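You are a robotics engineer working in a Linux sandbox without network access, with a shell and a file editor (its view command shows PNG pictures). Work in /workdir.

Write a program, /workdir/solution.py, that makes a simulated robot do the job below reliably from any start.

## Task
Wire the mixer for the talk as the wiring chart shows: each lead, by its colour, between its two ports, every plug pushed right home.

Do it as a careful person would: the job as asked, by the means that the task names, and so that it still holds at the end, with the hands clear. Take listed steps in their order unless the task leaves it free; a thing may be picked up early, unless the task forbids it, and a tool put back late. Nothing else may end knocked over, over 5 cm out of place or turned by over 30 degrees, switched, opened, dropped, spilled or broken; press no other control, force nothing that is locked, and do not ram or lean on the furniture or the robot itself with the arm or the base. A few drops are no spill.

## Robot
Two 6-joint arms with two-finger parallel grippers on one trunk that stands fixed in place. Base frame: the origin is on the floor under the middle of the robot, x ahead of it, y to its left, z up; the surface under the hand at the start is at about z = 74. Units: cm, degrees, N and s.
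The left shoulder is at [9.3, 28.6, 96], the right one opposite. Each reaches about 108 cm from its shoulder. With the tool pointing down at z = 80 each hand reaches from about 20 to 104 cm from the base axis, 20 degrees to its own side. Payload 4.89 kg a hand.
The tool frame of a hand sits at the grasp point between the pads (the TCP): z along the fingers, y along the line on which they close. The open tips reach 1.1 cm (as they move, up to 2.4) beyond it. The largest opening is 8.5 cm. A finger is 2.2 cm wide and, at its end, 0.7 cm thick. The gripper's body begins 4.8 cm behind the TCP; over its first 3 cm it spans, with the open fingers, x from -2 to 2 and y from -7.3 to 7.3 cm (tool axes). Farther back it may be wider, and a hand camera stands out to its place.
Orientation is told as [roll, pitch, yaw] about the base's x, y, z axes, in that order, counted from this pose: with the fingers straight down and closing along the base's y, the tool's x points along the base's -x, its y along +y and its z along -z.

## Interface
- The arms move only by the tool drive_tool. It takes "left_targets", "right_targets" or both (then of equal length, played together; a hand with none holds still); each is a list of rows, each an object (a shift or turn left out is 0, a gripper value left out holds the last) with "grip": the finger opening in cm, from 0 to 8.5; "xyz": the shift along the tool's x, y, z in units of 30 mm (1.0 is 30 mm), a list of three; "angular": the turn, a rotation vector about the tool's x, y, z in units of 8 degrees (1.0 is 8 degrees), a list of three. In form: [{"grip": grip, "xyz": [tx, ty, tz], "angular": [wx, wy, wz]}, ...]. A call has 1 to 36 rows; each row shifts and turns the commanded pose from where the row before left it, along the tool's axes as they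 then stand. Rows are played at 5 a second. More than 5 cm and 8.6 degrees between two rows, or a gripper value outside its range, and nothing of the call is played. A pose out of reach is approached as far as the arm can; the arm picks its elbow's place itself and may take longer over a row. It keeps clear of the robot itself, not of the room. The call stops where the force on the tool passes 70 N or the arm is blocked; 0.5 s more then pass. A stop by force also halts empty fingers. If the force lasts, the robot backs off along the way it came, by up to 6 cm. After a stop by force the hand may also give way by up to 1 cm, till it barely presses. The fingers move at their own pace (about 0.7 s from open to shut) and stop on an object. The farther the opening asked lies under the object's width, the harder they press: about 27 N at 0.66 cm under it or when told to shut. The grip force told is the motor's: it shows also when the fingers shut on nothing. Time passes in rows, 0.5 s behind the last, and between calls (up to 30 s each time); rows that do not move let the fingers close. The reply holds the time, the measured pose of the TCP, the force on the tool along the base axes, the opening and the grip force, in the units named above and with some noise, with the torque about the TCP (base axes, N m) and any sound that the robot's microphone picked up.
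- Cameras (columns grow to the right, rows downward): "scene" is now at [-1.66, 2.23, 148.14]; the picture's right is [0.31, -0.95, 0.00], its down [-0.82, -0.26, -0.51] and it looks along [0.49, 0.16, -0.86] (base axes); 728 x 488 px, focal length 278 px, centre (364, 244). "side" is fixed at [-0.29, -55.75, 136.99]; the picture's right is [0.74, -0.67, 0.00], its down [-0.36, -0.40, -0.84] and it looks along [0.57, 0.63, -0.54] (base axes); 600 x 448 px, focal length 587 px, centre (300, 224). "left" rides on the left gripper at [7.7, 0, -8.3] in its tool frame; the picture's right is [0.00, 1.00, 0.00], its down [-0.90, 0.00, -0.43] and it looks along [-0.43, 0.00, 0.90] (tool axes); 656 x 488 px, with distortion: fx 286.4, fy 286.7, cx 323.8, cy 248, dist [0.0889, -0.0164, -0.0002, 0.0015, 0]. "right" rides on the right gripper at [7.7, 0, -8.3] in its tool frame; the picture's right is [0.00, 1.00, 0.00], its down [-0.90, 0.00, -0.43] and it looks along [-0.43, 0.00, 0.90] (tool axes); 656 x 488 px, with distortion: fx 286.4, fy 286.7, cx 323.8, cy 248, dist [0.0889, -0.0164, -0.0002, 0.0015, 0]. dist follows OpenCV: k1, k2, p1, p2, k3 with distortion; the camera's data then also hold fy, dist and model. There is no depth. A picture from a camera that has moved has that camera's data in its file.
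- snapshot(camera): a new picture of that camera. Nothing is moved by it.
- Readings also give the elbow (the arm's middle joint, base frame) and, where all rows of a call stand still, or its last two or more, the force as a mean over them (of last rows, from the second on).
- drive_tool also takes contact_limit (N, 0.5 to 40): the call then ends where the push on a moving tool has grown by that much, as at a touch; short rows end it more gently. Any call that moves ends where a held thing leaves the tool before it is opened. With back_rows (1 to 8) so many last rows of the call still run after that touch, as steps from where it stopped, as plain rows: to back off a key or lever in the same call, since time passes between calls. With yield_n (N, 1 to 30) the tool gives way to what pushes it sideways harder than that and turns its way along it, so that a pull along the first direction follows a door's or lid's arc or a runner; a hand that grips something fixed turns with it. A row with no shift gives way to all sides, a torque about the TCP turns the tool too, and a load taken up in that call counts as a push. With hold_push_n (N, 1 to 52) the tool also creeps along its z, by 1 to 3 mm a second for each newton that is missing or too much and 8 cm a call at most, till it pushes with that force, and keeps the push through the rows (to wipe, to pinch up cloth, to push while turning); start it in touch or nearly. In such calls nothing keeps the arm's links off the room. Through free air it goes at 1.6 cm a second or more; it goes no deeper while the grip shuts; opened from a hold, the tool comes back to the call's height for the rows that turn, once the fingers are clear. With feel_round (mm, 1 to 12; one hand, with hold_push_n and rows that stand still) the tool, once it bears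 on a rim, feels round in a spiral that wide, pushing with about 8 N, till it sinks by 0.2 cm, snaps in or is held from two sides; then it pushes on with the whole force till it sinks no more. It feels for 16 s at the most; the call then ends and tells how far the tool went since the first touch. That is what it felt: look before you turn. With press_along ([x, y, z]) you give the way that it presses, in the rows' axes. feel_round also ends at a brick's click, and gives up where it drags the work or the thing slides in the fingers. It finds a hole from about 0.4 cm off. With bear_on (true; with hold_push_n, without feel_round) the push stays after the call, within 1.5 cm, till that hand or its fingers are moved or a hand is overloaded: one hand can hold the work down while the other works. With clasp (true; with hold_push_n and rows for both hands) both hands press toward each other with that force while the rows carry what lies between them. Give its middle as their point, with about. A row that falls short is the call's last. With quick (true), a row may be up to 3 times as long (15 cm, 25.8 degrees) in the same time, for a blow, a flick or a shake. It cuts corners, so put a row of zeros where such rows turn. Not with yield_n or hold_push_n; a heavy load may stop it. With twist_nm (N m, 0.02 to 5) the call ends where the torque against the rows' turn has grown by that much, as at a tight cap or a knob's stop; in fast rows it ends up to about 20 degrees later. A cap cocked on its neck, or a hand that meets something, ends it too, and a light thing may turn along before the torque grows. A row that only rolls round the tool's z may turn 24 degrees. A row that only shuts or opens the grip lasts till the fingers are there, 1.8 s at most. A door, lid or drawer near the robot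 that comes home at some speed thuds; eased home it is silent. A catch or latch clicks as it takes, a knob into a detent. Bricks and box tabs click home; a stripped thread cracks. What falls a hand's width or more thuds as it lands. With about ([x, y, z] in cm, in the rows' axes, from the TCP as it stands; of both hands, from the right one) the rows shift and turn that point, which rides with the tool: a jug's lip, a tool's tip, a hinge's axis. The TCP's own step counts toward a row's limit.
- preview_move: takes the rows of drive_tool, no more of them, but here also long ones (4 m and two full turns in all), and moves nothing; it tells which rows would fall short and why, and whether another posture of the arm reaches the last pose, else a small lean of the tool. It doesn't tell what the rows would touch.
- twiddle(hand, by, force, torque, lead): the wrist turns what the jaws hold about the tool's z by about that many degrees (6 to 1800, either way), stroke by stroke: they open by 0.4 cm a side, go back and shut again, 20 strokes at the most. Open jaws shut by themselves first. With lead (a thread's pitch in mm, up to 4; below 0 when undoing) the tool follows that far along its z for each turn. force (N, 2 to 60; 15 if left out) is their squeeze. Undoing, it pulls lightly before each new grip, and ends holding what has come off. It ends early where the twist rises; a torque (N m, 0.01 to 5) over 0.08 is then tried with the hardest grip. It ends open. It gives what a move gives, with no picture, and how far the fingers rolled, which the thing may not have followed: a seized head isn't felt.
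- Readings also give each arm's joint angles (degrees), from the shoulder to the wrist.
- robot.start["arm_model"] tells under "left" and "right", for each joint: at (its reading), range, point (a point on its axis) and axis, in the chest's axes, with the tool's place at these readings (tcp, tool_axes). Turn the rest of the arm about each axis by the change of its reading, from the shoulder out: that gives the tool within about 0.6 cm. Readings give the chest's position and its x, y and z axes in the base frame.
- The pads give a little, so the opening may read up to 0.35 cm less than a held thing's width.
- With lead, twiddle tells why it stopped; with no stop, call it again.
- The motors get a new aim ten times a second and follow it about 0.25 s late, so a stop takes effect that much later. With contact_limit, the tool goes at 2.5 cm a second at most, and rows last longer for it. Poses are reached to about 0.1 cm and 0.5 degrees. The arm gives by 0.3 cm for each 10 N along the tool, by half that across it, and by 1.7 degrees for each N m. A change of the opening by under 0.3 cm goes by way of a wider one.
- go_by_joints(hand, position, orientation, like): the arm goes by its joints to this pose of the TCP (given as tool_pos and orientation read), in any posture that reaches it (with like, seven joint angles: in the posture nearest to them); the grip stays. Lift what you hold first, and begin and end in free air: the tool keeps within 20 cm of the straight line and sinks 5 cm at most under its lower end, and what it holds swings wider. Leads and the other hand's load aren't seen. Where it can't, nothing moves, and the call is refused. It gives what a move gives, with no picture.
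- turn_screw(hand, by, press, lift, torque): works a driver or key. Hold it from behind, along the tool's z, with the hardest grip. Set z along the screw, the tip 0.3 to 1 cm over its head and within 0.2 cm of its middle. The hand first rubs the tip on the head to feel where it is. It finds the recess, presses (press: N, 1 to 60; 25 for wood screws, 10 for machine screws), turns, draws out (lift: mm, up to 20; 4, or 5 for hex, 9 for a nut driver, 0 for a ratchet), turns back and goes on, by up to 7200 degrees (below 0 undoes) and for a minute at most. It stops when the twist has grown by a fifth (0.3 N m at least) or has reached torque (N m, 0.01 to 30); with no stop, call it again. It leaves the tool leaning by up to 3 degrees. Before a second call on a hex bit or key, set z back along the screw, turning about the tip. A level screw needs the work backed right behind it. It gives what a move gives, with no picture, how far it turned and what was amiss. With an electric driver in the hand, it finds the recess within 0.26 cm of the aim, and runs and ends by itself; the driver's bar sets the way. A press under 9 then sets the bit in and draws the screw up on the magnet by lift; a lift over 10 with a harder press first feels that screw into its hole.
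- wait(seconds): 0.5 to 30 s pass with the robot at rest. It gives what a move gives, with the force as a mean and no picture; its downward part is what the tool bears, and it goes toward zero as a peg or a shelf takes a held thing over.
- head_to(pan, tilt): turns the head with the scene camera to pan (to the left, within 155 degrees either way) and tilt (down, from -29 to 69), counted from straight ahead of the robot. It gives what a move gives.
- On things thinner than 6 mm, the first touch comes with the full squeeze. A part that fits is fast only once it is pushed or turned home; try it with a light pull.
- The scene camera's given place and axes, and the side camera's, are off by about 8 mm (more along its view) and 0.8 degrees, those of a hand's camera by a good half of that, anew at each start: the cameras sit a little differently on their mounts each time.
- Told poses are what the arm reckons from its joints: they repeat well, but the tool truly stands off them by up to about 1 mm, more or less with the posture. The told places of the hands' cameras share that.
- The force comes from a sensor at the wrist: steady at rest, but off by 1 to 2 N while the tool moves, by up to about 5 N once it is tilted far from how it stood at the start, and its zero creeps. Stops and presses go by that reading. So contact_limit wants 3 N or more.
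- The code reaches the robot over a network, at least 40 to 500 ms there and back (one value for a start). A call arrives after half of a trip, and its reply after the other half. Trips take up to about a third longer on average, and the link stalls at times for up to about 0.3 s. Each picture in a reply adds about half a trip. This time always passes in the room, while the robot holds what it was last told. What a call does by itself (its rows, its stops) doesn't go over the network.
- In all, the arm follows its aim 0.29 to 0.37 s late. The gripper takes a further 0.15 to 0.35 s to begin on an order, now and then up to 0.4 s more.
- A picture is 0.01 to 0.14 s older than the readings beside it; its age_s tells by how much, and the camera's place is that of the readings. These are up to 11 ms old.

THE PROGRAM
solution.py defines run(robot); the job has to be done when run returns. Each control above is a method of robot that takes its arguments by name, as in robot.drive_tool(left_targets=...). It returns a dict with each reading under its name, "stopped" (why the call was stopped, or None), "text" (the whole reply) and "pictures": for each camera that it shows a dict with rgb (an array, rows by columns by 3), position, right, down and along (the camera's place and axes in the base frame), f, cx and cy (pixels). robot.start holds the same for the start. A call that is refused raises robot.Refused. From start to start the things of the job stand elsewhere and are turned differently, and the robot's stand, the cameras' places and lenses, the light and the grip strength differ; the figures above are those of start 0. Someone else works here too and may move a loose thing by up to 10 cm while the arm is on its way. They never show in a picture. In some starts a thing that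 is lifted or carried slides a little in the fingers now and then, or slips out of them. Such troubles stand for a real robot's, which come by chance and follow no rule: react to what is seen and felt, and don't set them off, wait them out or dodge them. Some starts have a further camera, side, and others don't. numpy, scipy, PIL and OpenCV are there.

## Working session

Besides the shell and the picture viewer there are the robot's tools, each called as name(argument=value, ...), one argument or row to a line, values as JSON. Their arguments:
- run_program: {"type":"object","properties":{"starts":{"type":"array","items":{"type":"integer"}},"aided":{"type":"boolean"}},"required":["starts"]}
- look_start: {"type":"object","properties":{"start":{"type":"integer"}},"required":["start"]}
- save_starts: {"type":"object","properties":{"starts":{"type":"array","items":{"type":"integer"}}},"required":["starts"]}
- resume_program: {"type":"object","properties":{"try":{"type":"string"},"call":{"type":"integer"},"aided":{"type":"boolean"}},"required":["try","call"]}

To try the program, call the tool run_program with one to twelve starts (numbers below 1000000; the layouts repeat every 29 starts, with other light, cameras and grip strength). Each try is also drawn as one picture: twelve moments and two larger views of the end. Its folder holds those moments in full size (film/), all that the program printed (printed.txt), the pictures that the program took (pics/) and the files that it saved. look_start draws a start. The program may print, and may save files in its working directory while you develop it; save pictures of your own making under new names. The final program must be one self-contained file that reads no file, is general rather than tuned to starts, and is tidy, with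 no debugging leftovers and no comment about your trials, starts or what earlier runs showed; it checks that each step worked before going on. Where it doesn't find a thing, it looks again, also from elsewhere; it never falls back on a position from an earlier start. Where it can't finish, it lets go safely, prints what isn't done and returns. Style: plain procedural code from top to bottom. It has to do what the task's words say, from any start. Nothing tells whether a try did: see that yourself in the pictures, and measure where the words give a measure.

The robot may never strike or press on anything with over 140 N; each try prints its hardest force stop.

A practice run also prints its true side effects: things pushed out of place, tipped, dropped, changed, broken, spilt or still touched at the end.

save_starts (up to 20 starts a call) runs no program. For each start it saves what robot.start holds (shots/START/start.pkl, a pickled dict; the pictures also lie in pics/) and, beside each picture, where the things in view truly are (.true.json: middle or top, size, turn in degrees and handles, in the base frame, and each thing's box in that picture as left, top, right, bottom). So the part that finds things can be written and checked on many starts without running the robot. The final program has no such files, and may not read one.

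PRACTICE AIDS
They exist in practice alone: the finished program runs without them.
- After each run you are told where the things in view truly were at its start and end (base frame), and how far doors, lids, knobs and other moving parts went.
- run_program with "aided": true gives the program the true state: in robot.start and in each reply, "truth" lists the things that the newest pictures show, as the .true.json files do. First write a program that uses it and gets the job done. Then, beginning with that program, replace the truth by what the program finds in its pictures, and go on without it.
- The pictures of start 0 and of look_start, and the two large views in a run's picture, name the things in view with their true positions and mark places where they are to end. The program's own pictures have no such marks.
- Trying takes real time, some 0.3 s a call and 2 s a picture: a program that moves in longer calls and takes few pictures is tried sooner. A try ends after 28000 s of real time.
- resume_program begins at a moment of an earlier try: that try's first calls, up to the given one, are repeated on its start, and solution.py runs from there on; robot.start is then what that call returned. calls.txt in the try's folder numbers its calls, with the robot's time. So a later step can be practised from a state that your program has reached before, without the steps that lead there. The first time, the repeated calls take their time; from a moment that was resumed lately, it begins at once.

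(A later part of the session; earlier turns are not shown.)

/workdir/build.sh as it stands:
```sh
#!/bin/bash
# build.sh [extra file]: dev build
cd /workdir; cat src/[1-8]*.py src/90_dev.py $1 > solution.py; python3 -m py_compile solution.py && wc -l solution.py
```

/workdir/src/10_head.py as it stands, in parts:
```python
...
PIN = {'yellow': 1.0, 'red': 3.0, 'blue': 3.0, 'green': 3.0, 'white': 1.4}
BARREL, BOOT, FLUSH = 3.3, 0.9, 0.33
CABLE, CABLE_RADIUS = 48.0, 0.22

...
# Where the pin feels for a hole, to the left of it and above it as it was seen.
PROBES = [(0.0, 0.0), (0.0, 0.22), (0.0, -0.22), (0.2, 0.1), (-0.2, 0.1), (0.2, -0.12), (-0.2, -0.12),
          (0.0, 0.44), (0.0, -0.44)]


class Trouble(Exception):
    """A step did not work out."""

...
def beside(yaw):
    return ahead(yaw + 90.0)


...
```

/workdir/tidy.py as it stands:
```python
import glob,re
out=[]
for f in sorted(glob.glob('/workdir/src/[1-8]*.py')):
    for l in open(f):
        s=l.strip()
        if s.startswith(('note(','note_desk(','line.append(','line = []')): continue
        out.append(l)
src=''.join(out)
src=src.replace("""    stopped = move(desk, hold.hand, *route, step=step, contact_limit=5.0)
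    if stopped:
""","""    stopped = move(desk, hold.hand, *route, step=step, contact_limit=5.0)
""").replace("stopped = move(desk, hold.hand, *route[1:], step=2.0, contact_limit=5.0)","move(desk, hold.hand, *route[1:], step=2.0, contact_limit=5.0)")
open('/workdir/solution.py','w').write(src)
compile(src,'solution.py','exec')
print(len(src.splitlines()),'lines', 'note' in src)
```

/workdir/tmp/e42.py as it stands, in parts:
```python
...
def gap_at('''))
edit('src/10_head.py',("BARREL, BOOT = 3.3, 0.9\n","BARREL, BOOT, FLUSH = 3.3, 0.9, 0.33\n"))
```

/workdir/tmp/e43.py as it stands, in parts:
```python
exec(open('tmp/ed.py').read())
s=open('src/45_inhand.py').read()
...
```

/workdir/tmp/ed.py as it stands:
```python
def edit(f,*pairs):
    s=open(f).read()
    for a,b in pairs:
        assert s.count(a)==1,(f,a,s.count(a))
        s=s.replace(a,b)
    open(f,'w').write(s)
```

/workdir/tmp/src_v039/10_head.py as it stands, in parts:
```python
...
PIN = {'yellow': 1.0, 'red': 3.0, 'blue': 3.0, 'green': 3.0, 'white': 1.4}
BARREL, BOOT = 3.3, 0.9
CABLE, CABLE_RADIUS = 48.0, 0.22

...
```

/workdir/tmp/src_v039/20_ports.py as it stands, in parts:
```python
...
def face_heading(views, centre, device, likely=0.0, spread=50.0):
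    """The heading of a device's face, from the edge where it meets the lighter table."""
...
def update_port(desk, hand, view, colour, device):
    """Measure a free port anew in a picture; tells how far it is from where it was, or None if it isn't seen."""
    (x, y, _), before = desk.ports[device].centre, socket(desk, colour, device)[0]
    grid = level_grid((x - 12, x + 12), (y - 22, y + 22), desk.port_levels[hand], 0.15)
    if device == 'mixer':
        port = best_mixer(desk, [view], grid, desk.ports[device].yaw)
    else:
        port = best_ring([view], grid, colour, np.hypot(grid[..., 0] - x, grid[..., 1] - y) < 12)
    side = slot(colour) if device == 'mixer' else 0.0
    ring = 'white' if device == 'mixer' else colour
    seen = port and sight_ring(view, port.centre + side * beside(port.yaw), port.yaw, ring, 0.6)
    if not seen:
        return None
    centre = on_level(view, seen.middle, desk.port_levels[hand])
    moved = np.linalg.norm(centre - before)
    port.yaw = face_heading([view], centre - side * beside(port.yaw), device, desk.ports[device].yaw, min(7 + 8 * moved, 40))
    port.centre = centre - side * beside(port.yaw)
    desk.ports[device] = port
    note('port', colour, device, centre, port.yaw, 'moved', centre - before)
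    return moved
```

```bash
cd /workdir; cat > tmp/e44.py <<'E'
exec(open('tmp/ed.py').read())
edit('src/20_ports.py',
('''    port.yaw = face_heading([view], centre - side * beside(port.yaw), device, desk.ports[device].yaw, min(7 + 8 * moved, 40))
''','''    spread = min((2.0 if device == 'mixer' else 7.0) + 8 * moved, 40.0)
    port.yaw = face_heading([view], centre - side * beside(port.yaw), device, desk.ports[device].yaw, spread)
'''))
edit('src/10_head.py',("BARREL, BOOT, FLUSH = 3.3, 0.9, 0.33\n","BARREL, BOOT = 3.3, 0.9\n"),
('''PROBES = [''','''PROBES = ['''),
('''          (0.0, 0.44), (0.0, -0.44)]
''','''          (0.0, 0.44), (0.0, -0.44)]

# The widest gap between a plug and its port that a picture may show for a plug that is right home.
FLUSH = 0.33
'''))
E
python3 tmp/e44.py; python3 tidy.py; python3 -m pyflakes solution.py 2>&1 | head; awk 'length>130' solution.py | wc -l; grep -n "stopped" solution.py; sed -n '/^def press_back/,/^# -----/p;/^def survey/,$p' solution.py
```

```text
1541 lines False
python3.13: No module named pyflakes
0
183:    """Play rows with one hand, as many calls as that takes; tells why it stopped, if it did."""
186:        if desk.reading['stopped']:
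188:    return desk.reading['stopped']
328:        stopped = move(desk, hand, low, shifted(low, 3 * UP), top, step=2.0, contact_limit=4.0)
329:        if not stopped:
934:    stopped = move(desk, hold.hand, *route, step=step, contact_limit=5.0)
937:    if stopped or np.linalg.norm(stance(desk, hold.hand)[:3] - route[-1][:3]) > 1.5:
def press_back(desk, colour, device):
    """Feel whether a plug that is in doubt is still in its port, and push it right home again."""
    (centre, yaw), gap = socket(desk, colour, device), desk.doubts[colour, device]
    plug = lying(colour, centre - (BARREL / 2 + gap) * ahead(yaw), yaw)
    hand = max(HANDS, key=lambda hand: (can_plug(desk, hand, colour, device), HANDS[hand] * centre[1]))
    grasp = stance_for(holding(desk, hand, plug, grasp_stance(desk, hand, plug)), plug.centre, yaw)
    opening = 2 * plug.radius + 1.8
    travel(desk, hand, shifted(grasp, 9 * UP), opening)
    desk.maps = {}
    if not move(desk, hand, grasp, step=0.5, contact_limit=5.0):
        del desk.doubts[colour, device]
        if set_grip(desk, hand, 0.0) > plug.radius:
            move(desk, hand, shifted(grasp, (gap + 0.6) * ahead(yaw)), step=0.15, contact_limit=18.0)
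        else:
            desk.seated.remove((colour, device))
        set_grip(desk, hand, opening)
    lift_clear(desk, 0.6)


# ---------------------------------------------------------------- freeing a lead
def survey(desk):
    """Lift the hands, find the devices and fit the hands' cameras."""
    for hand in HANDS:
        start = stance(desk, hand)
        move(desk, hand, shifted(start, max(desk.table + 33 - start[2], 0) * UP))
        desk.hand = hand
        park(desk)
    views, fitted = find_devices(desk), []
    for hand in ('right', 'left'):
        fitted += calibrate(desk, hand, views[hand])
    for colour in COLOURS:
        port = desk.ports[colour]
        port.yaw = face_heading(facing(fitted, port), port.centre, colour)


def offside(desk, point):
    """How far to the left of the mixer a point lies."""
    return point[1] - desk.ports['mixer'].centre[1]


def plug_for(desk, colour, device):
    """The loose plug of a lead for one of its ports: for the device, the one on the device's side."""
    side = np.sign(offside(desk, desk.ports[colour].centre)) * (-1 if device == 'mixer' else 1)
    return max(search_plugs(desk, colour), key=lambda plug: side * plug.centre[1])


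def draw_out(desk, hold):
    """Draw a lead outward by its held plug until its other end is out from under the leads that are done."""
    mixer = desk.ports['mixer'].centre
    side = np.sign(offside(desk, desk.ports[hold.colour].centre))
    places = sorted(mixer[0] - np.arange(10.0, 27.0, 2.0), key=lambda x: abs(x - hold.plug.centre[0] + 3.0))
    for out, x in product((63, 59, 55), places):
        goal = stance_for(hold, np.r_[x, mixer[1] + side * out, desk.table + 16], 90.0 * side)
        route = find_route(desk, hold.hand, goal, 1.4, 14.0, plug_outline(hold))
        if route and clearance(desk, [goal], 1.4) > 1.5:
            move(desk, hold.hand, *route[1:], step=2.0, contact_limit=5.0)
            break
    desk.drawn.add(hold.colour)


def connect(desk, colour, device, tries):
    """Put one end of a lead into its port, trying anew where a step fails."""
    barred = False
    for _ in range(tries):
        try:
            if barred:
                drag_plug(desk, plug_for(desk, colour, device))
            barred = False
            hold = take_plug(desk, plug_for(desk, colour, device), device)
            loops = {lead for lead, end in desk.seated if end == 'mixer'}
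            if loops and device != 'mixer' and colour not in loops | desk.drawn:
                draw_out(desk, hold)
            return plug_in(desk, hold, device)
        except (Trouble, desk.robot.Refused) as trouble:
            print(f'{colour} lead: {trouble}')
            barred = isinstance(trouble, (Barred, Caught)) and not barred
            empty_hand(desk, device, isinstance(trouble, Caught))


def work_through(desk, ends):
    """Connect these ends in turn; one that fails waits for the others, which may clear its way."""
    for tries, end in product((2, 4), ends):
        if end not in desk.seated:
            connect(desk, *end, tries)


def wire_side(desk, side, any_order):
    """Connect the devices on one side of the mixer: the leads go into the devices first, then into the mixer."""
    leads = [colour for colour in COLOURS if side * offside(desk, desk.ports[colour].centre) > 0]

    def turn(colour):
        try:
            distance = desk.ports['mixer'].centre[0] - plug_for(desk, colour, colour).centre[0]
        except Trouble:
            return np.inf
        return -distance if distance > 22.5 and desk.seated else distance

    # Plugs near the devices go first, before a seated plug bars the way to them. Where leads are
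    # to be drawn out, a plug near the table's edge goes before these, so that it isn't swept over.
    first = sorted((colour for colour in leads if (colour, colour) not in desk.seated), key=turn)
    work_through(desk, [(colour, colour) for colour in first])
    then = sorted(leads, key=lambda colour: -side * slot(colour))
    work_through(desk, [(colour, 'mixer') for colour in then if any_order or (colour, colour) in desk.seated])


def gap_at(desk, tables, colour, device):
    """How far the plug in a port stands out of it, going by the end of its barrel on these maps; None if none shows it."""
    centre, yaw = socket(desk, colour, device)
    along, across = np.meshgrid(np.arange(-7.0, 1.0, 0.1), np.arange(-2.0, 2.0, 0.1))
    points = centre + along[..., None] * ahead(yaw) + across[..., None] * beside(yaw)
    gaps = []
    for table in filter(None, tables):
        share = cv2.blur(on_map(table, table.shares[colour], points), (1, 9))
        barrel = cv2.blur(share, (24, 1)) * (along < -0.8)
        row, column = np.unravel_index(barrel.argmax(), barrel.shape)
        if barrel.max() > 0.75:
            gaps.append(-along[0, :column + 1][share[row, :column + 1] < 0.55].max(initial=-7.0) - BARREL)
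    return np.median(gaps) if gaps else None


def check_ports(desk):
    """Look at the ports that are thought to be done; a plug that isn't seen, stands out or was tugged is tried by hand."""
    ends, tables = sorted(desk.seated, key=lambda end: socket(desk, *end)[0][1]), []
    for end in ends:
        x, y, _ = socket(desk, *end)[0]
        gap = gap_at(desk, tables, *end)
        for back, aside in ((8, 8), (3, 0), (12, -6)):
            if gap is None or gap > FLUSH:
                goal = np.r_[x - back, y + aside, desk.table + 28, 0.0, 0.0, 0.0]
                tables.append(look_down(desk, desk.hand or 'right', goal, 0.12, PORT_HEIGHT))
                gap = gap_at(desk, tables, *end)
        if gap is None or gap > FLUSH:
            desk.doubts[end] = gap or 0.0
    for end in ends:
        if end in desk.doubts:
            press_back(desk, *end)


def undone(desk):
    return [(colour, device) for colour in COLOURS for device in (colour, 'mixer')
            if (colour, device) not in desk.seated or (colour, device) in desk.doubts]


def wire_all(desk):
    """Connect both sides and check the ports, going over what is left a few times."""
    survey(desk)
    for colour in COLOURS:
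        try:
            free_lead(desk, colour)
        except Trouble as trouble:
            print(f'{colour} lead: {trouble}')
    for turn in range(5):
        for side in HANDS.values():
            wire_side(desk, side, turn > 0 or not desk.drawn and side > 0)
        check_ports(desk)
        if not undone(desk):
            return


def run(robot):
    desk = SimpleNamespace(robot=robot, reading=robot.start, hand=None, busy=None, hold=None, table=TABLE,
                           ports={}, port_levels={}, seated=set(), doubts={}, drawn=set(), maps={}, mishaps=[],
                           mounts={hand: np.zeros(6) for hand in HANDS}, touch={hand: 0.0 for hand in HANDS})
    for step in (wire_all, park):
        try:
            step(desk)
        except (Trouble, robot.Refused) as trouble:
            print(trouble)
            empty_hand(desk, 'mixer', True)
    for colour, device in undone(desk):
        name, label = CHART[colour]
        print(f'Not done: the {colour} lead is not in ' + (f'{label} of the mixer.' if device == 'mixer' else f'the {name}.'))
    if not undone(desk):
        print('All five leads are wired as the chart shows.')
```

```bash
cd /workdir; cp solution.py tmp/solution_v042.py; cat > tmp/force.py <<'E'

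_check = check_ports
def check_ports(desk):
    if not getattr(desk, 'forced', 0):
        desk.doubts.update(dict.fromkeys(desk.seated, 0.0)); desk.forced = 1
    _check(desk)
E
./build.sh tmp/force.py; python3 -c "
print([29*(2000+i)+l for i,l in enumerate((13,0,3,7,9,11,15,18,20,22,24,27))])"
```

```text
1615 solution.py
[58013, 58029, 58061, 58094, 58125, 58156, 58189, 58221, 58252, 58283, 58314, 58346]
```

run_program(
  starts=[58013,58029,58061,58094,58125,58156,58189,58221,58252,58283,58314,58346],
)

```text
start 58013: the program ran to its end; ended at 8784 s after 4127 calls; force stops 3, the hardest at 73 N; side effects: none; picture: runs/042_start58013/film.png
truly, at the start (base frame, cm): yellow lead middle [62.0, 14.2, 74.2]; yellow plug middle [66.8, 40.1, 74.6], turned 8.0 degrees; yellow plug middle [57.0, -11.7, 74.6], turned 164.0 degrees; red lead middle [34.9, -0.2, 74.3]; red plug middle [32.5, 27.1, 74.7], turned -142.0 degrees; red plug middle [37.3, -27.5, 74.7], turned -68.0 degrees; blue lead middle [53.1, -8.8, 74.3]; blue plug middle [52.1, 18.6, 74.7], turned -153.0 degrees; blue plug middle [53.9, -36.1, 74.7], turned -8.0 degrees; green lead middle [43.1, -7.7, 74.3]; green plug middle [43.5, 19.7, 74.7], turned -170.0 degrees; green plug middle [42.6, -35.1, 74.7], turned -173.0 degrees; white lead middle [49.8, 5.8, 74.3]; white plug middle [47.3, 32.2, 74.6], turned -178.0 degrees; white plug middle [49.5, -20.6, 74.6], turned 4.0 degrees; guest microphone middle [63.2, 17.2, 84.7], turned -88.0 degrees
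truly, at the end (base frame, cm): yellow lead middle [51.3, 21.4, 77.1]; yellow plug middle [49.3, 36.7, 78.3], turned -78.0 degrees; yellow plug middle [59.4, 7.1, 78.3], turned 5.0 degrees; red lead middle [50.5, 9.7, 77.0]; red plug middle [60.5, 28.4, 78.3], turned -112.0 degrees; red plug middle [60.5, 2.6, 78.3], turned -93.0 degrees; blue lead middle [49.3, 9.5, 77.2]; blue plug middle [55.9, 26.8, 74.7], turned -37.0 degrees; blue plug middle [60.5, -1.9, 78.3], turned 99.0 degrees; green lead middle [48.2, -12.8, 76.6]; green plug middle [60.5, -6.4, 78.3], turned 90.0 degrees; green plug middle [56.8, -25.0, 78.3], turned -76.0 degrees; white lead middle [49.5, -18.1, 76.7]; white plug middle [59.7, -10.9, 78.3], turned 89.0 degrees; white plug middle [57.7, -36.6, 78.3], turned 102.0 degrees; label middle [49.8, -80.0, 81.5], turned -90.0 degrees
ow lead: the yellow lead is caught
yellow lead: the yellow lead is caught
yellow lead: the yellow lead is caught
yellow lead: the yellow plug does not lie where it can be taken
yellow lead: the yellow plug does not lie where it can be taken
yellow lead: the yellow plug does not lie where it can be taken
yellow lead: the fingers came down on something at the yellow plug
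yellow lead: the yellow plug does not lie where it can be taken
yellow lead: the yellow plug does not lie where it can be taken
yellow lead: the yellow lead is caught
yellow lead: the yellow lead is caught
blue lead: the fingers did not shut on the blue lead alone
blue lead: the fingers came down on something at the blue plug
yellow lead: the yellow plug is not to be seen from close by
yellow lead: the fingers came down on something at the yellow plug
yellow lead: the yellow lead is caught
yellow lead: the fingers came down on something at the yellow plug
blue lead: the blue plug does not lie where it can be taken
blue lead: the blue lead is caught
blue lead: the fingers came down on something at the blue plug
blue lead: the blue lead is caught
yellow lead: the yellow plug is not to be seen from close by
yellow lead: the fingers came down on something at the yellow plug
yellow lead: the yellow plug is not to be seen from close by
yellow lead: the yellow plug does not lie where it can be taken
yellow lead: the yellow plug is not to be seen from close by
yellow lead: the yellow plug is not to be seen from close by
blue lead: the blue lead is caught
blue lead: the blue plug did not go home
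blue lead: the blue plug does not lie where it can be taken
blue lead: the fingers did not shut on the blue lead alone
blue lead: the blue plug does not lie where it can be taken
blue lead: the fingers did not shut on the blue lead alone
yellow lead: the yellow plug does not lie where it can be taken
yellow lead: the fingers did not shut on the yellow lead alone
yellow lead: the fingers came down on something at the yellow plug
blue lead: the fingers came down on something at the blue plug
blue lead: the fingers came down on something at the blue plug
blue lead: the fingers came down on something at the blue plug
blue lead: the fingers came down on something at the blue plug
blue lead: the fingers did not shut on the blue lead alone
blue lead: the fingers came down on something at the blue plug
Not done: the blue lead is not in the guest microphone.
Not done: the green lead is not in the headphone amplifier.

start 58029: the program ran to its end; ended at 1591 s after 812 calls; force stops 0; side effects: none; picture: runs/042_start58029/film.png
truly, at the start (base frame, cm): yellow lead middle [47.7, 22.1, 74.3]; yellow plug middle [49.3, 48.4, 74.6], turned 172.0 degrees; yellow plug middle [46.0, -4.2, 74.6], turned 4.0 degrees; red lead middle [33.2, 17.8, 74.4]; red plug middle [39.9, 44.3, 74.7], turned 26.0 degrees; red plug middle [29.3, -9.2, 74.7], turned -175.0 degrees; blue lead middle [50.7, 12.6, 74.3]; blue plug middle [51.1, 40.0, 74.7], turned -160.0 degrees; blue plug middle [50.1, -14.8, 74.7], turned -6.0 degrees; green lead middle [36.5, 15.2, 74.3]; green plug middle [35.0, 41.3, 74.7], turned -34.0 degrees; green plug middle [37.1, -11.4, 74.7], turned 167.0 degrees; white lead middle [37.3, 10.5, 74.3]; white plug middle [30.8, 36.1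, 74.6], turned -163.0 degrees; white plug middle [43.1, -15.3, 74.6], turned -165.0 degrees; video camera middle [60.2, -29.8, 80.3], turned -90.0 degrees
truly, at the end (base frame, cm): yellow lead middle [42.1, 31.3, 75.9]; yellow plug middle [53.7, 48.0, 78.2], turned 55.0 degrees; yellow plug middle [53.6, 16.7, 78.3], turned -100.0 degrees; red lead middle [41.3, 24.7, 75.9]; red plug middle [55.1, 37.2, 78.3], turned 97.0 degrees; red plug middle [54.8, 12.2, 78.3], turned 107.0 degrees; blue lead middle [43.1, 14.8, 75.6]; blue plug middle [53.8, 26.0, 78.3], turned 34.0 degrees; blue plug middle [55.0, 7.7, 78.3], turned -88.0 degrees; green lead middle [40.6, -4.9, 75.8]; green plug middle [55.2, 3.2, 78.3], turned 81.0 degrees; green plug middle [54.8, -12.1, 78.3], turned -148.0 degrees; white lead middle [41.6, -15.5, 76.1]; white plug middle [54.6, -1.3, 78.3], turned -88.0 degrees; white plug middle [54.0, -27.2, 78.3], turned -107.0 degrees; label middle [44.8, -70.0, 81.5], turned -90.0 degrees
red lead: the fingers came down on something at the red plug
red lead: the fingers came down on something at the red plug
All five leads are wired as the chart shows.

start 58061: the program ran to its end; ended at 1168 s after 728 calls; force stops 0; side effects: none; picture: runs/042_start58061/film.png
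truly, at the start (base frame, cm): yellow lead middle [49.8, 14.6, 74.3]; yellow plug middle [50.2, 41.0, 74.6], turned 175.0 degrees; yellow plug middle [49.3, -11.7, 74.6], turned 7.0 degrees; red lead middle [36.9, 11.2, 74.3]; red plug middle [34.5, 38.5, 74.7], turned -138.0 degrees; red plug middle [38.4, -16.2, 74.7], turned -141.0 degrees; blue lead middle [55.3, 3.0, 74.3]; blue plug middle [55.2, 30.4, 74.7], turned -157.0 degrees; blue plug middle [55.2, -24.4, 74.7], turned -6.0 degrees; green lead middle [40.0, -6.6, 74.3]; green plug middle [42.1, 20.8, 74.7], turned -176.0 degrees; green plug middle [37.9, -33.9, 74.7], turned -179.0 degrees; white lead middle [46.7, 3.5, 74.3]; white plug middle [47.9, 30.0, 74.6], turned -179.0 degrees; white plug middle [45.2, -23.1, 74.6], turned -176.0 degrees; guest microphone middle [66.0, 22.0, 84.6], turned -90.0 degrees
truly, at the end (base frame, cm): yellow lead middle [46.9, 27.7, 75.8]; yellow plug middle [59.4, 42.7, 78.2], turned 47.0 degrees; yellow plug middle [58.0, 12.8, 78.3], turned -97.0 degrees; red lead middle [44.2, 20.0, 75.8]; red plug middle [57.0, 32.6, 78.3], turned -57.0 degrees; red plug middle [59.0, 8.3, 78.3], turned -138.0 degrees; blue lead middle [45.9, 11.3, 75.7]; blue plug middle [60.4, 22.1, 78.3], turned 40.0 degrees; blue plug middle [59.0, 3.8, 78.3], turned 130.0 degrees; green lead middle [45.2, -9.8, 75.9]; green plug middle [59.1, -0.7, 78.3], turned -90.0 degrees; green plug middle [59.9, -16.3, 78.3], turned 52.0 degrees; white lead middle [45.8, -19.0, 76.2]; white plug middle [58.3, -5.2, 78.3], turned -112.0 degrees; white plug middle [58.9, -30.9, 78.3], turned -103.0 degrees; label middle [49.8, -75.0, 81.5], turned -90.0 degrees
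blue lead: the blue plug does not lie where it can be taken
All five leads are wired as the chart shows.

start 58094: the program ran to its end; ended at 1494 s after 795 calls; force stops 0; side effects: none; picture: runs/042_start58094/film.png
truly, at the start (base frame, cm): yellow lead middle [45.4, 4.5, 74.3]; yellow plug middle [45.0, 30.9, 74.6], turned 176.0 degrees; yellow plug middle [45.6, -21.9, 74.6], turned 8.0 degrees; red lead middle [37.3, -6.9, 74.3]; red plug middle [32.2, 19.9, 74.7], turned -127.0 degrees; red plug middle [42.6, -33.7, 74.7], turned -106.0 degrees; blue lead middle [51.0, 5.5, 74.3]; blue plug middle [50.9, 32.9, 74.7], turned -159.0 degrees; blue plug middle [50.9, -21.9, 74.7], turned -5.0 degrees; green lead middle [37.2, 0.1, 74.3]; green plug middle [37.9, 26.4, 74.7], turned -143.0 degrees; green plug middle [34.1, -25.8, 74.7], turned -163.0 degrees; white lead middle [42.2, 1.8, 74.3]; white plug middle [41.8, 28.4, 74.6], turned -177.0 degrees; white plug middle [42.5, -24.8, 74.6], turned -176.0 degrees; headphone amplifier middle [58.9, -15.8, 78.5], turned -89.0 degrees
truly, at the end (base frame, cm): yellow lead middle [40.1, 25.3, 75.8]; yellow plug middle [48.2, 43.5, 78.3], turned 5.0 degrees; yellow plug middle [54.5, 12.0, 78.3], turned 91.0 degrees; red lead middle [42.4, 17.2, 75.9]; red plug middle [54.8, 32.6, 78.3], turned -2.0 degrees; red plug middle [55.5, 7.5, 78.3], turned 94.0 degrees; blue lead middle [41.7, 10.3, 75.7]; blue plug middle [55.4, 22.2, 78.3], turned 31.0 degrees; blue plug middle [55.5, 3.0, 78.3], turned 150.0 degrees; green lead middle [41.0, -8.5, 76.1]; green plug middle [55.5, -1.5, 78.3], turned 90.0 degrees; green plug middle [53.5, -15.9, 78.3], turned -129.0 degrees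; white lead middle [41.9, -21.2, 76.6]; white plug middle [54.7, -6.0, 78.3], turned 90.0 degrees; white plug middle [52.7, -29.7, 78.3], turned -110.0 degrees; label middle [44.8, -75.0, 81.5], turned -90.0 degrees
white lead: the fingers came down on something at the white plug
All five leads are wired as the chart shows.

start 58125: the program ran to its end; ended at 1459 s after 739 calls; force stops 0; side effects: none; picture: runs/042_start58125/film.png
truly, at the start (base frame, cm): yellow lead middle [46.7, 9.9, 74.3]; yellow plug middle [47.0, 36.3, 74.6], turned 175.0 degrees; yellow plug middle [46.3, -16.5, 74.6], turned 7.0 degrees; red lead middle [29.6, 7.9, 74.3]; red plug middle [28.1, 35.2, 74.7], turned 7.0 degrees; red plug middle [31.8, -19.5, 74.7], turned 22.0 degrees; blue lead middle [48.8, -10.6, 74.3]; blue plug middle [51.2, 16.7, 74.7], turned -164.0 degrees; blue plug middle [46.3, -37.8, 74.7], turned -10.0 degrees; green lead middle [34.0, -3.6, 74.3]; green plug middle [38.6, 22.7, 74.7], turned -114.0 degrees; green plug middle [36.2, -30.7, 74.7], turned 170.0 degrees; white lead middle [37.6, -4.6, 74.2]; white plug middle [34.5, 21.8, 74.6], turned 164.0 degrees; white plug middle [40.6, -31.1, 74.6], turned 139.0 degrees; host microphone middle [57.9, 26.8, 84.6], turned -92.0 degrees
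truly, at the end (base frame, cm): yellow lead middle [41.5, 21.3, 75.8]; yellow plug middle [53.4, 36.3, 78.2], turned -3.0 degrees; yellow plug middle [54.0, 7.7, 78.2], turned 153.0 degrees; red lead middle [39.7, 15.4, 75.9]; red plug middle [52.3, 27.1, 78.3], turned -167.0 degrees; red plug middle [54.6, 3.2, 78.3], turned 83.0 degrees; blue lead middle [40.1, 5.9, 75.6]; blue plug middle [53.6, 16.6, 78.3], turned -19.0 degrees; blue plug middle [54.2, -1.3, 78.3], turned -95.0 degrees; green lead middle [39.6, -14.1, 75.7]; green plug middle [53.8, -5.8, 78.3], turned -67.0 degrees; green plug middle [53.9, -22.3, 78.3], turned 175.0 degrees; white lead middle [40.9, -22.9, 75.9]; white plug middle [52.6, -10.2, 78.3], turned -47.0 degrees; white plug middle [54.5, -36.1, 78.3], turned 89.0 degrees; label middle [44.8, -80.0, 81.5], turned -90.0 degrees
All five leads are wired as the chart shows.

start 58156: the program ran to its end; ended at 1363 s after 790 calls; force stops 0; side effects: none; picture: runs/042_start58156/film.png
truly, at the start (base frame, cm): yellow lead middle [42.1, -6.9, 74.3]; yellow plug middle [46.9, 18.9, 74.6], turned -177.0 degrees; yellow plug middle [37.2, -32.7, 74.6], turned -179.0 degrees; red lead middle [28.0, -0.1, 74.3]; red plug middle [30.2, 27.2, 74.7], turned -151.0 degrees; red plug middle [25.9, -27.4, 74.7], turned -77.0 degrees; blue lead middle [50.3, -2.0, 74.3]; blue plug middle [50.2, 25.4, 74.7], turned -157.0 degrees; blue plug middle [50.2, -29.4, 74.7], turned -6.0 degrees; green lead middle [35.9, -13.2, 74.3]; green plug middle [37.2, 14.1, 74.7], turned -173.0 degrees; green plug middle [34.5, -40.6, 74.7], turned -176.0 degrees; white lead middle [39.5, 1.6, 74.3]; white plug middle [38.7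, 28.2, 74.6], turned -172.0 degrees; white plug middle [42.7, -24.7, 74.6], turned -34.0 degrees; guest microphone middle [56.0, 15.5, 84.6], turned -94.0 degrees
truly, at the end (base frame, cm): yellow lead middle [41.0, 19.4, 75.8]; yellow plug middle [49.1, 37.6, 78.3], turned 22.0 degrees; yellow plug middle [54.0, 6.2, 78.3], turned -100.0 degrees; red lead middle [41.1, 15.9, 76.1]; red plug middle [54.2, 26.8, 78.3], turned -47.0 degrees; red plug middle [54.8, 1.7, 78.3], turned 30.0 degrees; blue lead middle [40.4, 8.7, 75.7]; blue plug middle [50.4, 15.9, 78.3], turned 105.0 degrees; blue plug middle [54.6, -2.9, 78.3], turned -92.0 degrees; green lead middle [39.8, -14.7, 75.9]; green plug middle [54.5, -7.4, 78.3], turned -92.0 degrees; green plug middle [54.3, -22.0, 78.3], turned -111.0 degrees; white lead middle [40.4, -23.1, 76.0]; white plug middle [53.5, -11.8, 78.3], turned 77.0 degrees; white plug middle [53.1, -35.6, 78.3], turned -95.0 degrees; label middle [44.8, -80.0, 81.5], turned -90.0 degrees
yellow lead: the fingers did not shut on the yellow lead alone
yellow lead: the fingers came down on something at the yellow plug
All five leads are wired as the chart shows.

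start 58189: the program ran to its end; ended at 1586 s after 779 calls; force stops 0; side effects: none; picture: runs/042_start58189/film.png
truly, at the start (base frame, cm): yellow lead middle [42.4, 11.6, 74.3]; yellow plug middle [41.5, 37.9, 74.6], turned 174.0 degrees; yellow plug middle [47.0, -14.1, 74.6], turned 10.0 degrees; red lead middle [30.4, 11.1, 74.3]; red plug middle [36.0, 37.6, 74.7], turned -163.0 degrees; red plug middle [24.6, -15.5, 74.7], turned -79.0 degrees; blue lead middle [43.1, -2.2, 74.3]; blue plug middle [45.2, 25.1, 74.7], turned 164.0 degrees; blue plug middle [41.0, -29.5, 74.7], turned -6.0 degrees; green lead middle [30.8, 9.5, 74.3]; green plug middle [31.1, 36.6, 74.7], turned 167.0 degrees; green plug middle [29.3, -17.6, 74.7], turned -12.0 degrees; white lead middle [33.0, -3.7, 74.3]; white plug middle [36.1, 22.7, 74.6], turned 168.0 degrees; white plug middle [29.7, -30.1, 74.6], turned 164.0 degrees; guest microphone middle [53.4, 23.1, 84.6], turned -93.0 degrees
truly, at the end (base frame, cm): yellow lead middle [35.6, 25.8, 75.8]; yellow plug middle [45.7, 42.5, 78.2], turned 12.0 degrees; yellow plug middle [48.7, 12.7, 78.3], turned -141.0 degrees; red lead middle [37.3, 16.6, 75.9]; red plug middle [49.0, 32.9, 78.3], turned 7.0 degrees; red plug middle [49.7, 8.2, 78.3], turned 115.0 degrees; blue lead middle [36.7, 9.6, 75.6]; blue plug middle [47.8, 23.4, 78.3], turned -52.0 degrees; blue plug middle [49.7, 3.7, 78.3], turned -147.0 degrees; green lead middle [37.0, -4.3, 76.0]; green plug middle [49.6, -0.8, 78.3], turned 90.0 degrees; green plug middle [50.1, -14.9, 78.3], turned 138.0 degrees; white lead middle [36.4, -18.9, 76.2]; white plug middle [48.8, -5.3, 78.3], turned -102.0 degrees; white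 plug middle [49.7, -30.1, 78.3], turned -98.0 degrees; label middle [39.8, -75.0, 81.5], turned -90.0 degrees
red lead: the red plug slipped out of the fingers
white lead: the fingers came down on something at the white plug
All five leads are wired as the chart shows.

start 58221: the program ran to its end; ended at 1484 s after 788 calls; force stops 0; side effects: none; picture: runs/042_start58221/film.png
truly, at the start (base frame, cm): yellow lead middle [51.2, 12.6, 74.3]; yellow plug middle [53.8, 38.9, 74.6], turned 170.0 degrees; yellow plug middle [48.6, -13.6, 74.6], turned 2.0 degrees; red lead middle [37.3, 15.6, 74.3]; red plug middle [34.1, 42.8, 74.7], turned 7.0 degrees; red plug middle [40.2, -11.6, 74.7], turned -83.0 degrees; blue lead middle [54.3, 2.3, 74.3]; blue plug middle [54.0, 29.7, 74.7], turned -158.0 degrees; blue plug middle [54.4, -25.1, 74.7], turned -4.0 degrees; green lead middle [39.4, 4.0, 74.3]; green plug middle [41.1, 31.3, 74.7], turned -156.0 degrees; green plug middle [37.3, -23.3, 74.7], turned -168.0 degrees; white lead middle [44.9, -6.2, 74.3]; white plug middle [44.9, 20.4, 74.6], turned -177.0 degrees; white plug middle [44.7, -32.8, 74.6], turned -174.0 degrees; video camera middle [66.0, -33.7, 80.3], turned -90.0 degrees
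truly, at the end (base frame, cm): yellow lead middle [45.5, 26.6, 75.8]; yellow plug middle [56.6, 42.7, 78.3], turned 17.0 degrees; yellow plug middle [57.3, 11.9, 78.3], turned -88.0 degrees; red lead middle [44.3, 19.4, 75.9]; red plug middle [57.4, 32.6, 78.3], turned 49.0 degrees; red plug middle [58.5, 7.4, 78.3], turned 93.0 degrees; blue lead middle [44.8, 9.9, 75.7]; blue plug middle [59.0, 21.3, 78.3], turned 87.0 degrees; blue plug middle [58.7, 2.9, 78.3], turned 97.0 degrees; green lead middle [45.4, -10.4, 76.0]; green plug middle [58.9, -1.6, 78.3], turned 92.0 degrees; green plug middle [60.5, -17.3, 78.3], turned 145.0 degrees; white lead middle [46.1, -19.7, 76.2]; white plug middle [58.3, -6.1, 78.3], turned -88.0 degrees; white plug middle [59.7, -30.9, 78.3], turned -133.0 degrees; label middle [49.8, -75.0, 81.5], turned -90.0 degrees
blue lead: the blue plug does not lie where it can be taken
All five leads are wired as the chart shows.

start 58252: the program ran to its end; ended at 1553 s after 905 calls; force stops 0; side effects: none; picture: runs/042_start58252/film.png
truly, at the start (base frame, cm): yellow lead middle [42.4, 6.5, 74.3]; yellow plug middle [45.5, 32.7, 74.6], turned -173.0 degrees; yellow plug middle [39.4, -19.5, 74.6], turned -168.0 degrees; red lead middle [32.3, 8.2, 74.3]; red plug middle [36.6, 35.3, 74.7], turned -155.0 degrees; red plug middle [28.1, -18.9, 74.7], turned -108.0 degrees; blue lead middle [43.6, -4.8, 74.3]; blue plug middle [44.8, 22.1, 74.7], turned -68.0 degrees; blue plug middle [41.2, -31.4, 74.7], turned -94.0 degrees; green lead middle [32.9, -13.5, 74.3]; green plug middle [34.6, 13.9, 74.7], turned 175.0 degrees; green plug middle [33.0, -40.9, 74.7], turned 0.0 degrees; white lead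 middle [42.4, -15.5, 74.4]; white plug middle [36.0, 9.9, 74.6], turned -165.0 degrees; white plug middle [41.7, -41.3, 74.6], turned -16.0 degrees; video camera middle [54.3, -39.4, 80.3], turned -87.0 degrees
truly, at the end (base frame, cm): yellow lead middle [37.4, 22.1, 75.7]; yellow plug middle [48.6, 38.1, 78.2], turned 18.0 degrees; yellow plug middle [49.4, 7.1, 78.3], turned 137.0 degrees; red lead middle [35.5, 15.0, 75.8]; red plug middle [47.8, 28.0, 78.3], turned 53.0 degrees; red plug middle [50.4, 2.5, 78.3], turned 87.0 degrees; blue lead middle [37.7, 1.1, 75.6]; blue plug middle [49.5, 15.6, 78.3], turned 64.0 degrees; blue plug middle [50.4, -2.0, 78.3], turned 87.0 degrees; green lead middle [34.9, -13.9, 76.7]; green plug middle [50.4, -6.5, 78.3], turned 125.0 degrees; green plug middle [48.4, -21.9, 78.3], turned 96.0 degrees; white lead middle [37.8, -26.6, 76.8]; white plug middle [49.6, -11.0, 78.3], turned -90.0 degrees; white plug middle [48.0, -36.8, 78.3], turned -88.0 degrees; label middle [39.8, -80.0, 81.5], turned -90.0 degrees
yellow lead: the yellow plug does not lie where it can be taken
yellow lead: the fingers came down on something at the yellow plug
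blue lead: the blue plug does not lie where it can be taken
yellow lead: the yellow plug does not lie where it can be taken
green lead: the fingers did not shut on the green lead alone
All five leads are wired as the chart shows.

start 58283: the program ran to its end; ended at 1224 s after 702 calls; force stops 0; side effects: none; picture: runs/042_start58283/film.png
truly, at the start (base frame, cm): yellow lead middle [50.9, 14.4, 74.3]; yellow plug middle [53.2, 40.6, 74.6], turned 171.0 degrees; yellow plug middle [48.4, -11.9, 74.6], turned 2.0 degrees; red lead middle [35.9, 21.1, 74.3]; red plug middle [33.7, 48.5, 74.7], turned -142.0 degrees; red plug middle [38.0, -6.2, 74.7], turned -68.0 degrees; blue lead middle [53.7, 2.4, 74.3]; blue plug middle [55.1, 29.8, 74.7], turned -162.0 degrees; blue plug middle [52.1, -24.9, 74.7], turned -8.0 degrees; green lead middle [38.7, 11.9, 74.3]; green plug middle [36.5, 39.2, 74.7], turned -165.0 degrees; green plug middle [40.8, -15.4, 74.7], turned -167.0 degrees; white lead middle [42.5, 14.7, 74.3]; white plug middle [40.1, 41.2, 74.6], turned -172.0 degrees; white plug middle [44.8, -11.8, 74.6], turned -169.0 degrees; headphone amplifier middle [63.5, -12.1, 78.5], turned -85.0 degrees
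truly, at the end (base frame, cm): yellow lead middle [45.5, 30.3, 75.9]; yellow plug middle [56.0, 46.9, 78.3], turned -129.0 degrees; yellow plug middle [58.5, 16.8, 78.3], turned -109.0 degrees; red lead middle [45.1, 24.4, 75.9]; red plug middle [58.6, 36.8, 78.3], turned 51.0 degrees; red plug middle [59.4, 12.3, 78.3], turned 92.0 degrees; blue lead middle [45.2, 15.3, 75.6]; blue plug middle [59.1, 26.1, 78.3], turned 2.0 degrees; blue plug middle [59.2, 7.8, 78.3], turned -92.0 degrees; green lead middle [44.6, -4.8, 75.9]; green plug middle [59.0, 3.3, 78.3], turned 87.0 degrees; green plug middle [58.7, -12.7, 78.3], turned -111.0 degrees; white lead middle [45.5, -13.9, 76.1]; white plug middle [58.1, -1.2, 78.3], turned -92.0 degrees; white plug middle [58.7, -26.5, 78.3], turned -124.0 degrees; label middle [49.8, -70.0, 81.5], turned -90.0 degrees
All five leads are wired as the chart shows.

start 58314: the program ran to its end; ended at 1683 s after 797 calls; force stops 0; side effects: none; picture: runs/042_start58314/film.png
truly, at the start (base frame, cm): yellow lead middle [40.7, 1.1, 74.4]; yellow plug middle [40.8, 27.1, 74.6], turned -166.0 degrees; yellow plug middle [38.4, -24.8, 74.6], turned 4.0 degrees; red lead middle [32.9, -17.2, 74.3]; red plug middle [26.4, 9.3, 74.7], turned -130.0 degrees; red plug middle [39.4, -43.7, 74.7], turned -69.0 degrees; blue lead middle [47.0, -6.0, 74.3]; blue plug middle [47.4, 21.4, 74.7], turned -160.0 degrees; blue plug middle [46.4, -33.4, 74.7], turned -6.0 degrees; green lead middle [31.4, -8.8, 74.3]; green plug middle [30.2, 18.5, 74.7], turned -150.0 degrees; green plug middle [32.4, -36.2, 74.7], turned -146.0 degrees; white lead middle [40.6, -8.5, 74.3]; white plug middle [38.4, 17.9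, 74.6], turned -165.0 degrees; white plug middle [42.7, -35.0, 74.6], turned -161.0 degrees; host microphone middle [55.4, 22.0, 84.6], turned -94.0 degrees
truly, at the end (base frame, cm): yellow lead middle [34.4, 14.6, 75.9]; yellow plug middle [42.7, 31.3, 78.3], turned 102.0 degrees; yellow plug middle [49.4, 2.0, 78.3], turned 117.0 degrees; red lead middle [36.5, 10.3, 76.0]; red plug middle [49.9, 22.4, 78.3], turned 89.0 degrees; red plug middle [50.4, -2.5, 78.3], turned 148.0 degrees; blue lead middle [35.9, 0.2, 75.7]; blue plug middle [49.0, 11.6, 78.3], turned 81.0 degrees; blue plug middle [50.4, -7.0, 78.3], turned -90.0 degrees; green lead middle [35.9, -19.6, 76.0]; green plug middle [50.4, -11.5, 78.3], turned 90.0 degrees; green plug middle [50.2, -26.4, 78.3], turned -141.0 degrees; white lead middle [38.5, -30.7, 76.1]; white plug middle [49.6, -16.0, 78.3], turned 89.0 degrees; white plug middle [48.6, -39.8, 78.3], turned 96.0 degrees; label middle [39.8, -85.0, 81.5], turned -90.0 degrees
All five leads are wired as the chart shows.

start 58346: the program ran to its end; ended at 1443 s after 706 calls; force stops 0; side effects: none; picture: runs/042_start58346/film.png
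truly, at the start (base frame, cm): yellow lead middle [47.0, 10.6, 74.3]; yellow plug middle [46.1, 36.9, 74.6], turned 180.0 degrees; yellow plug middle [47.7, -15.8, 74.6], turned -89.0 degrees; red lead middle [36.2, 9.1, 74.3]; red plug middle [31.7, 36.1, 74.7], turned -11.0 degrees; red plug middle [39.8, -17.8, 74.7], turned 179.0 degrees; blue lead middle [55.2, 8.0, 74.3]; blue plug middle [54.9, 35.4, 74.7], turned -158.0 degrees; blue plug middle [55.4, -19.4, 74.7], turned -4.0 degrees; green lead middle [37.8, 0.5, 74.3]; green plug middle [40.7, 27.7, 74.7], turned -157.0 degrees; green plug middle [34.7, -26.7, 74.7], turned -172.0 degrees; white lead middle [48.5, -2.7, 74.3]; white plug middle [52.6, 23.6, 74.6], turned 171.0 degrees; white plug middle [44.3, -29.0, 74.6], turned 141.0 degrees; host microphone middle [63.7, 32.3, 84.6], turned -86.0 degrees
truly, at the end (base frame, cm): yellow lead middle [46.5, 25.7, 75.8]; yellow plug middle [57.8, 42.0, 78.2], turned -20.0 degrees; yellow plug middle [58.6, 11.5, 78.3], turned 132.0 degrees; red lead middle [45.1, 19.0, 75.9]; red plug middle [58.2, 31.9, 78.3], turned 95.0 degrees; red plug middle [59.5, 7.0, 78.3], turned 74.0 degrees; blue lead middle [45.9, 11.1, 75.7]; blue plug middle [60.4, 22.0, 78.3], turned -26.0 degrees; blue plug middle [59.4, 2.5, 78.3], turned -92.0 degrees; green lead middle [44.8, -10.2, 75.8]; green plug middle [59.2, -2.0, 78.3], turned 53.0 degrees; green plug middle [59.0, -17.9, 78.3], turned 177.0 degrees; white lead middle [45.6, -18.8, 76.5]; white plug middle [58.3, -6.5, 78.3], turned 88.0 degrees; white plug middle [59.0, -30.1, 78.3], turned 156.0 degrees; label middle [49.8, -75.0, 81.5], turned -90.0 degrees
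All five leads are wired as the chart shows.
```

```bash
cd /workdir; ls; ls runs | tail -20; cat tmp/nt.sh; cat tidy.py; cat build.sh
```

```text
__pycache__
build.sh
pics
runs
shots
solution.py
src
start0
tidy.py
tmp
041_start29031
041_start29060
041_start29089
041_start29118
041_start29158
041_start29179
041_start29217
041_start29258
042_start58013
042_start58029
042_start58061
042_start58094
042_start58125
042_start58156
042_start58189
042_start58221
042_start58252
042_start58283
042_start58314
042_start58346
#!/bin/bash
# nt.sh RUN from to : condensed notes
awk -v a=${2:-0} -v b=${3:-99999} '{n=$2; gsub(/[#\]]/,"",n); if (n+0>=a && n+0<=b) print}' runs/$1/notes.txt | grep -v " inhand \| squeezed \| port " | sed -E 's/([0-9]\.[0-9]{2})[0-9]+/\1/g; s/(home|missed|stuck) -.* ([-0-9.]+:[-0-9]+\([^ ]*( [-0-9.]+ SNAP [-0-9]+)?) turned.*/\1 .. \2/; s/stopped in row.*tool got//' | cut -c1-230
import glob,re
out=[]
for f in sorted(glob.glob('/workdir/src/[1-8]*.py')):
    for l in open(f):
        s=l.strip()
        if s.startswith(('note(','note_desk(','line.append(','line = []')): continue
        out.append(l)
src=''.join(out)
src=src.replace("""    stopped = move(desk, hold.hand, *route, step=step, contact_limit=5.0)
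    if stopped:
""","""    stopped = move(desk, hold.hand, *route, step=step, contact_limit=5.0)
""").replace("stopped = move(desk, hold.hand, *route[1:], step=2.0, contact_limit=5.0)","move(desk, hold.hand, *route[1:], step=2.0, contact_limit=5.0)")
open('/workdir/solution.py','w').write(src)
compile(src,'solution.py','exec')
print(len(src.splitlines()),'lines', 'note' in src)
#!/bin/bash
# build.sh [extra file]: dev build
cd /workdir; cat src/[1-8]*.py src/90_dev.py $1 > solution.py; python3 -m py_compile solution.py && wc -l solution.py
```

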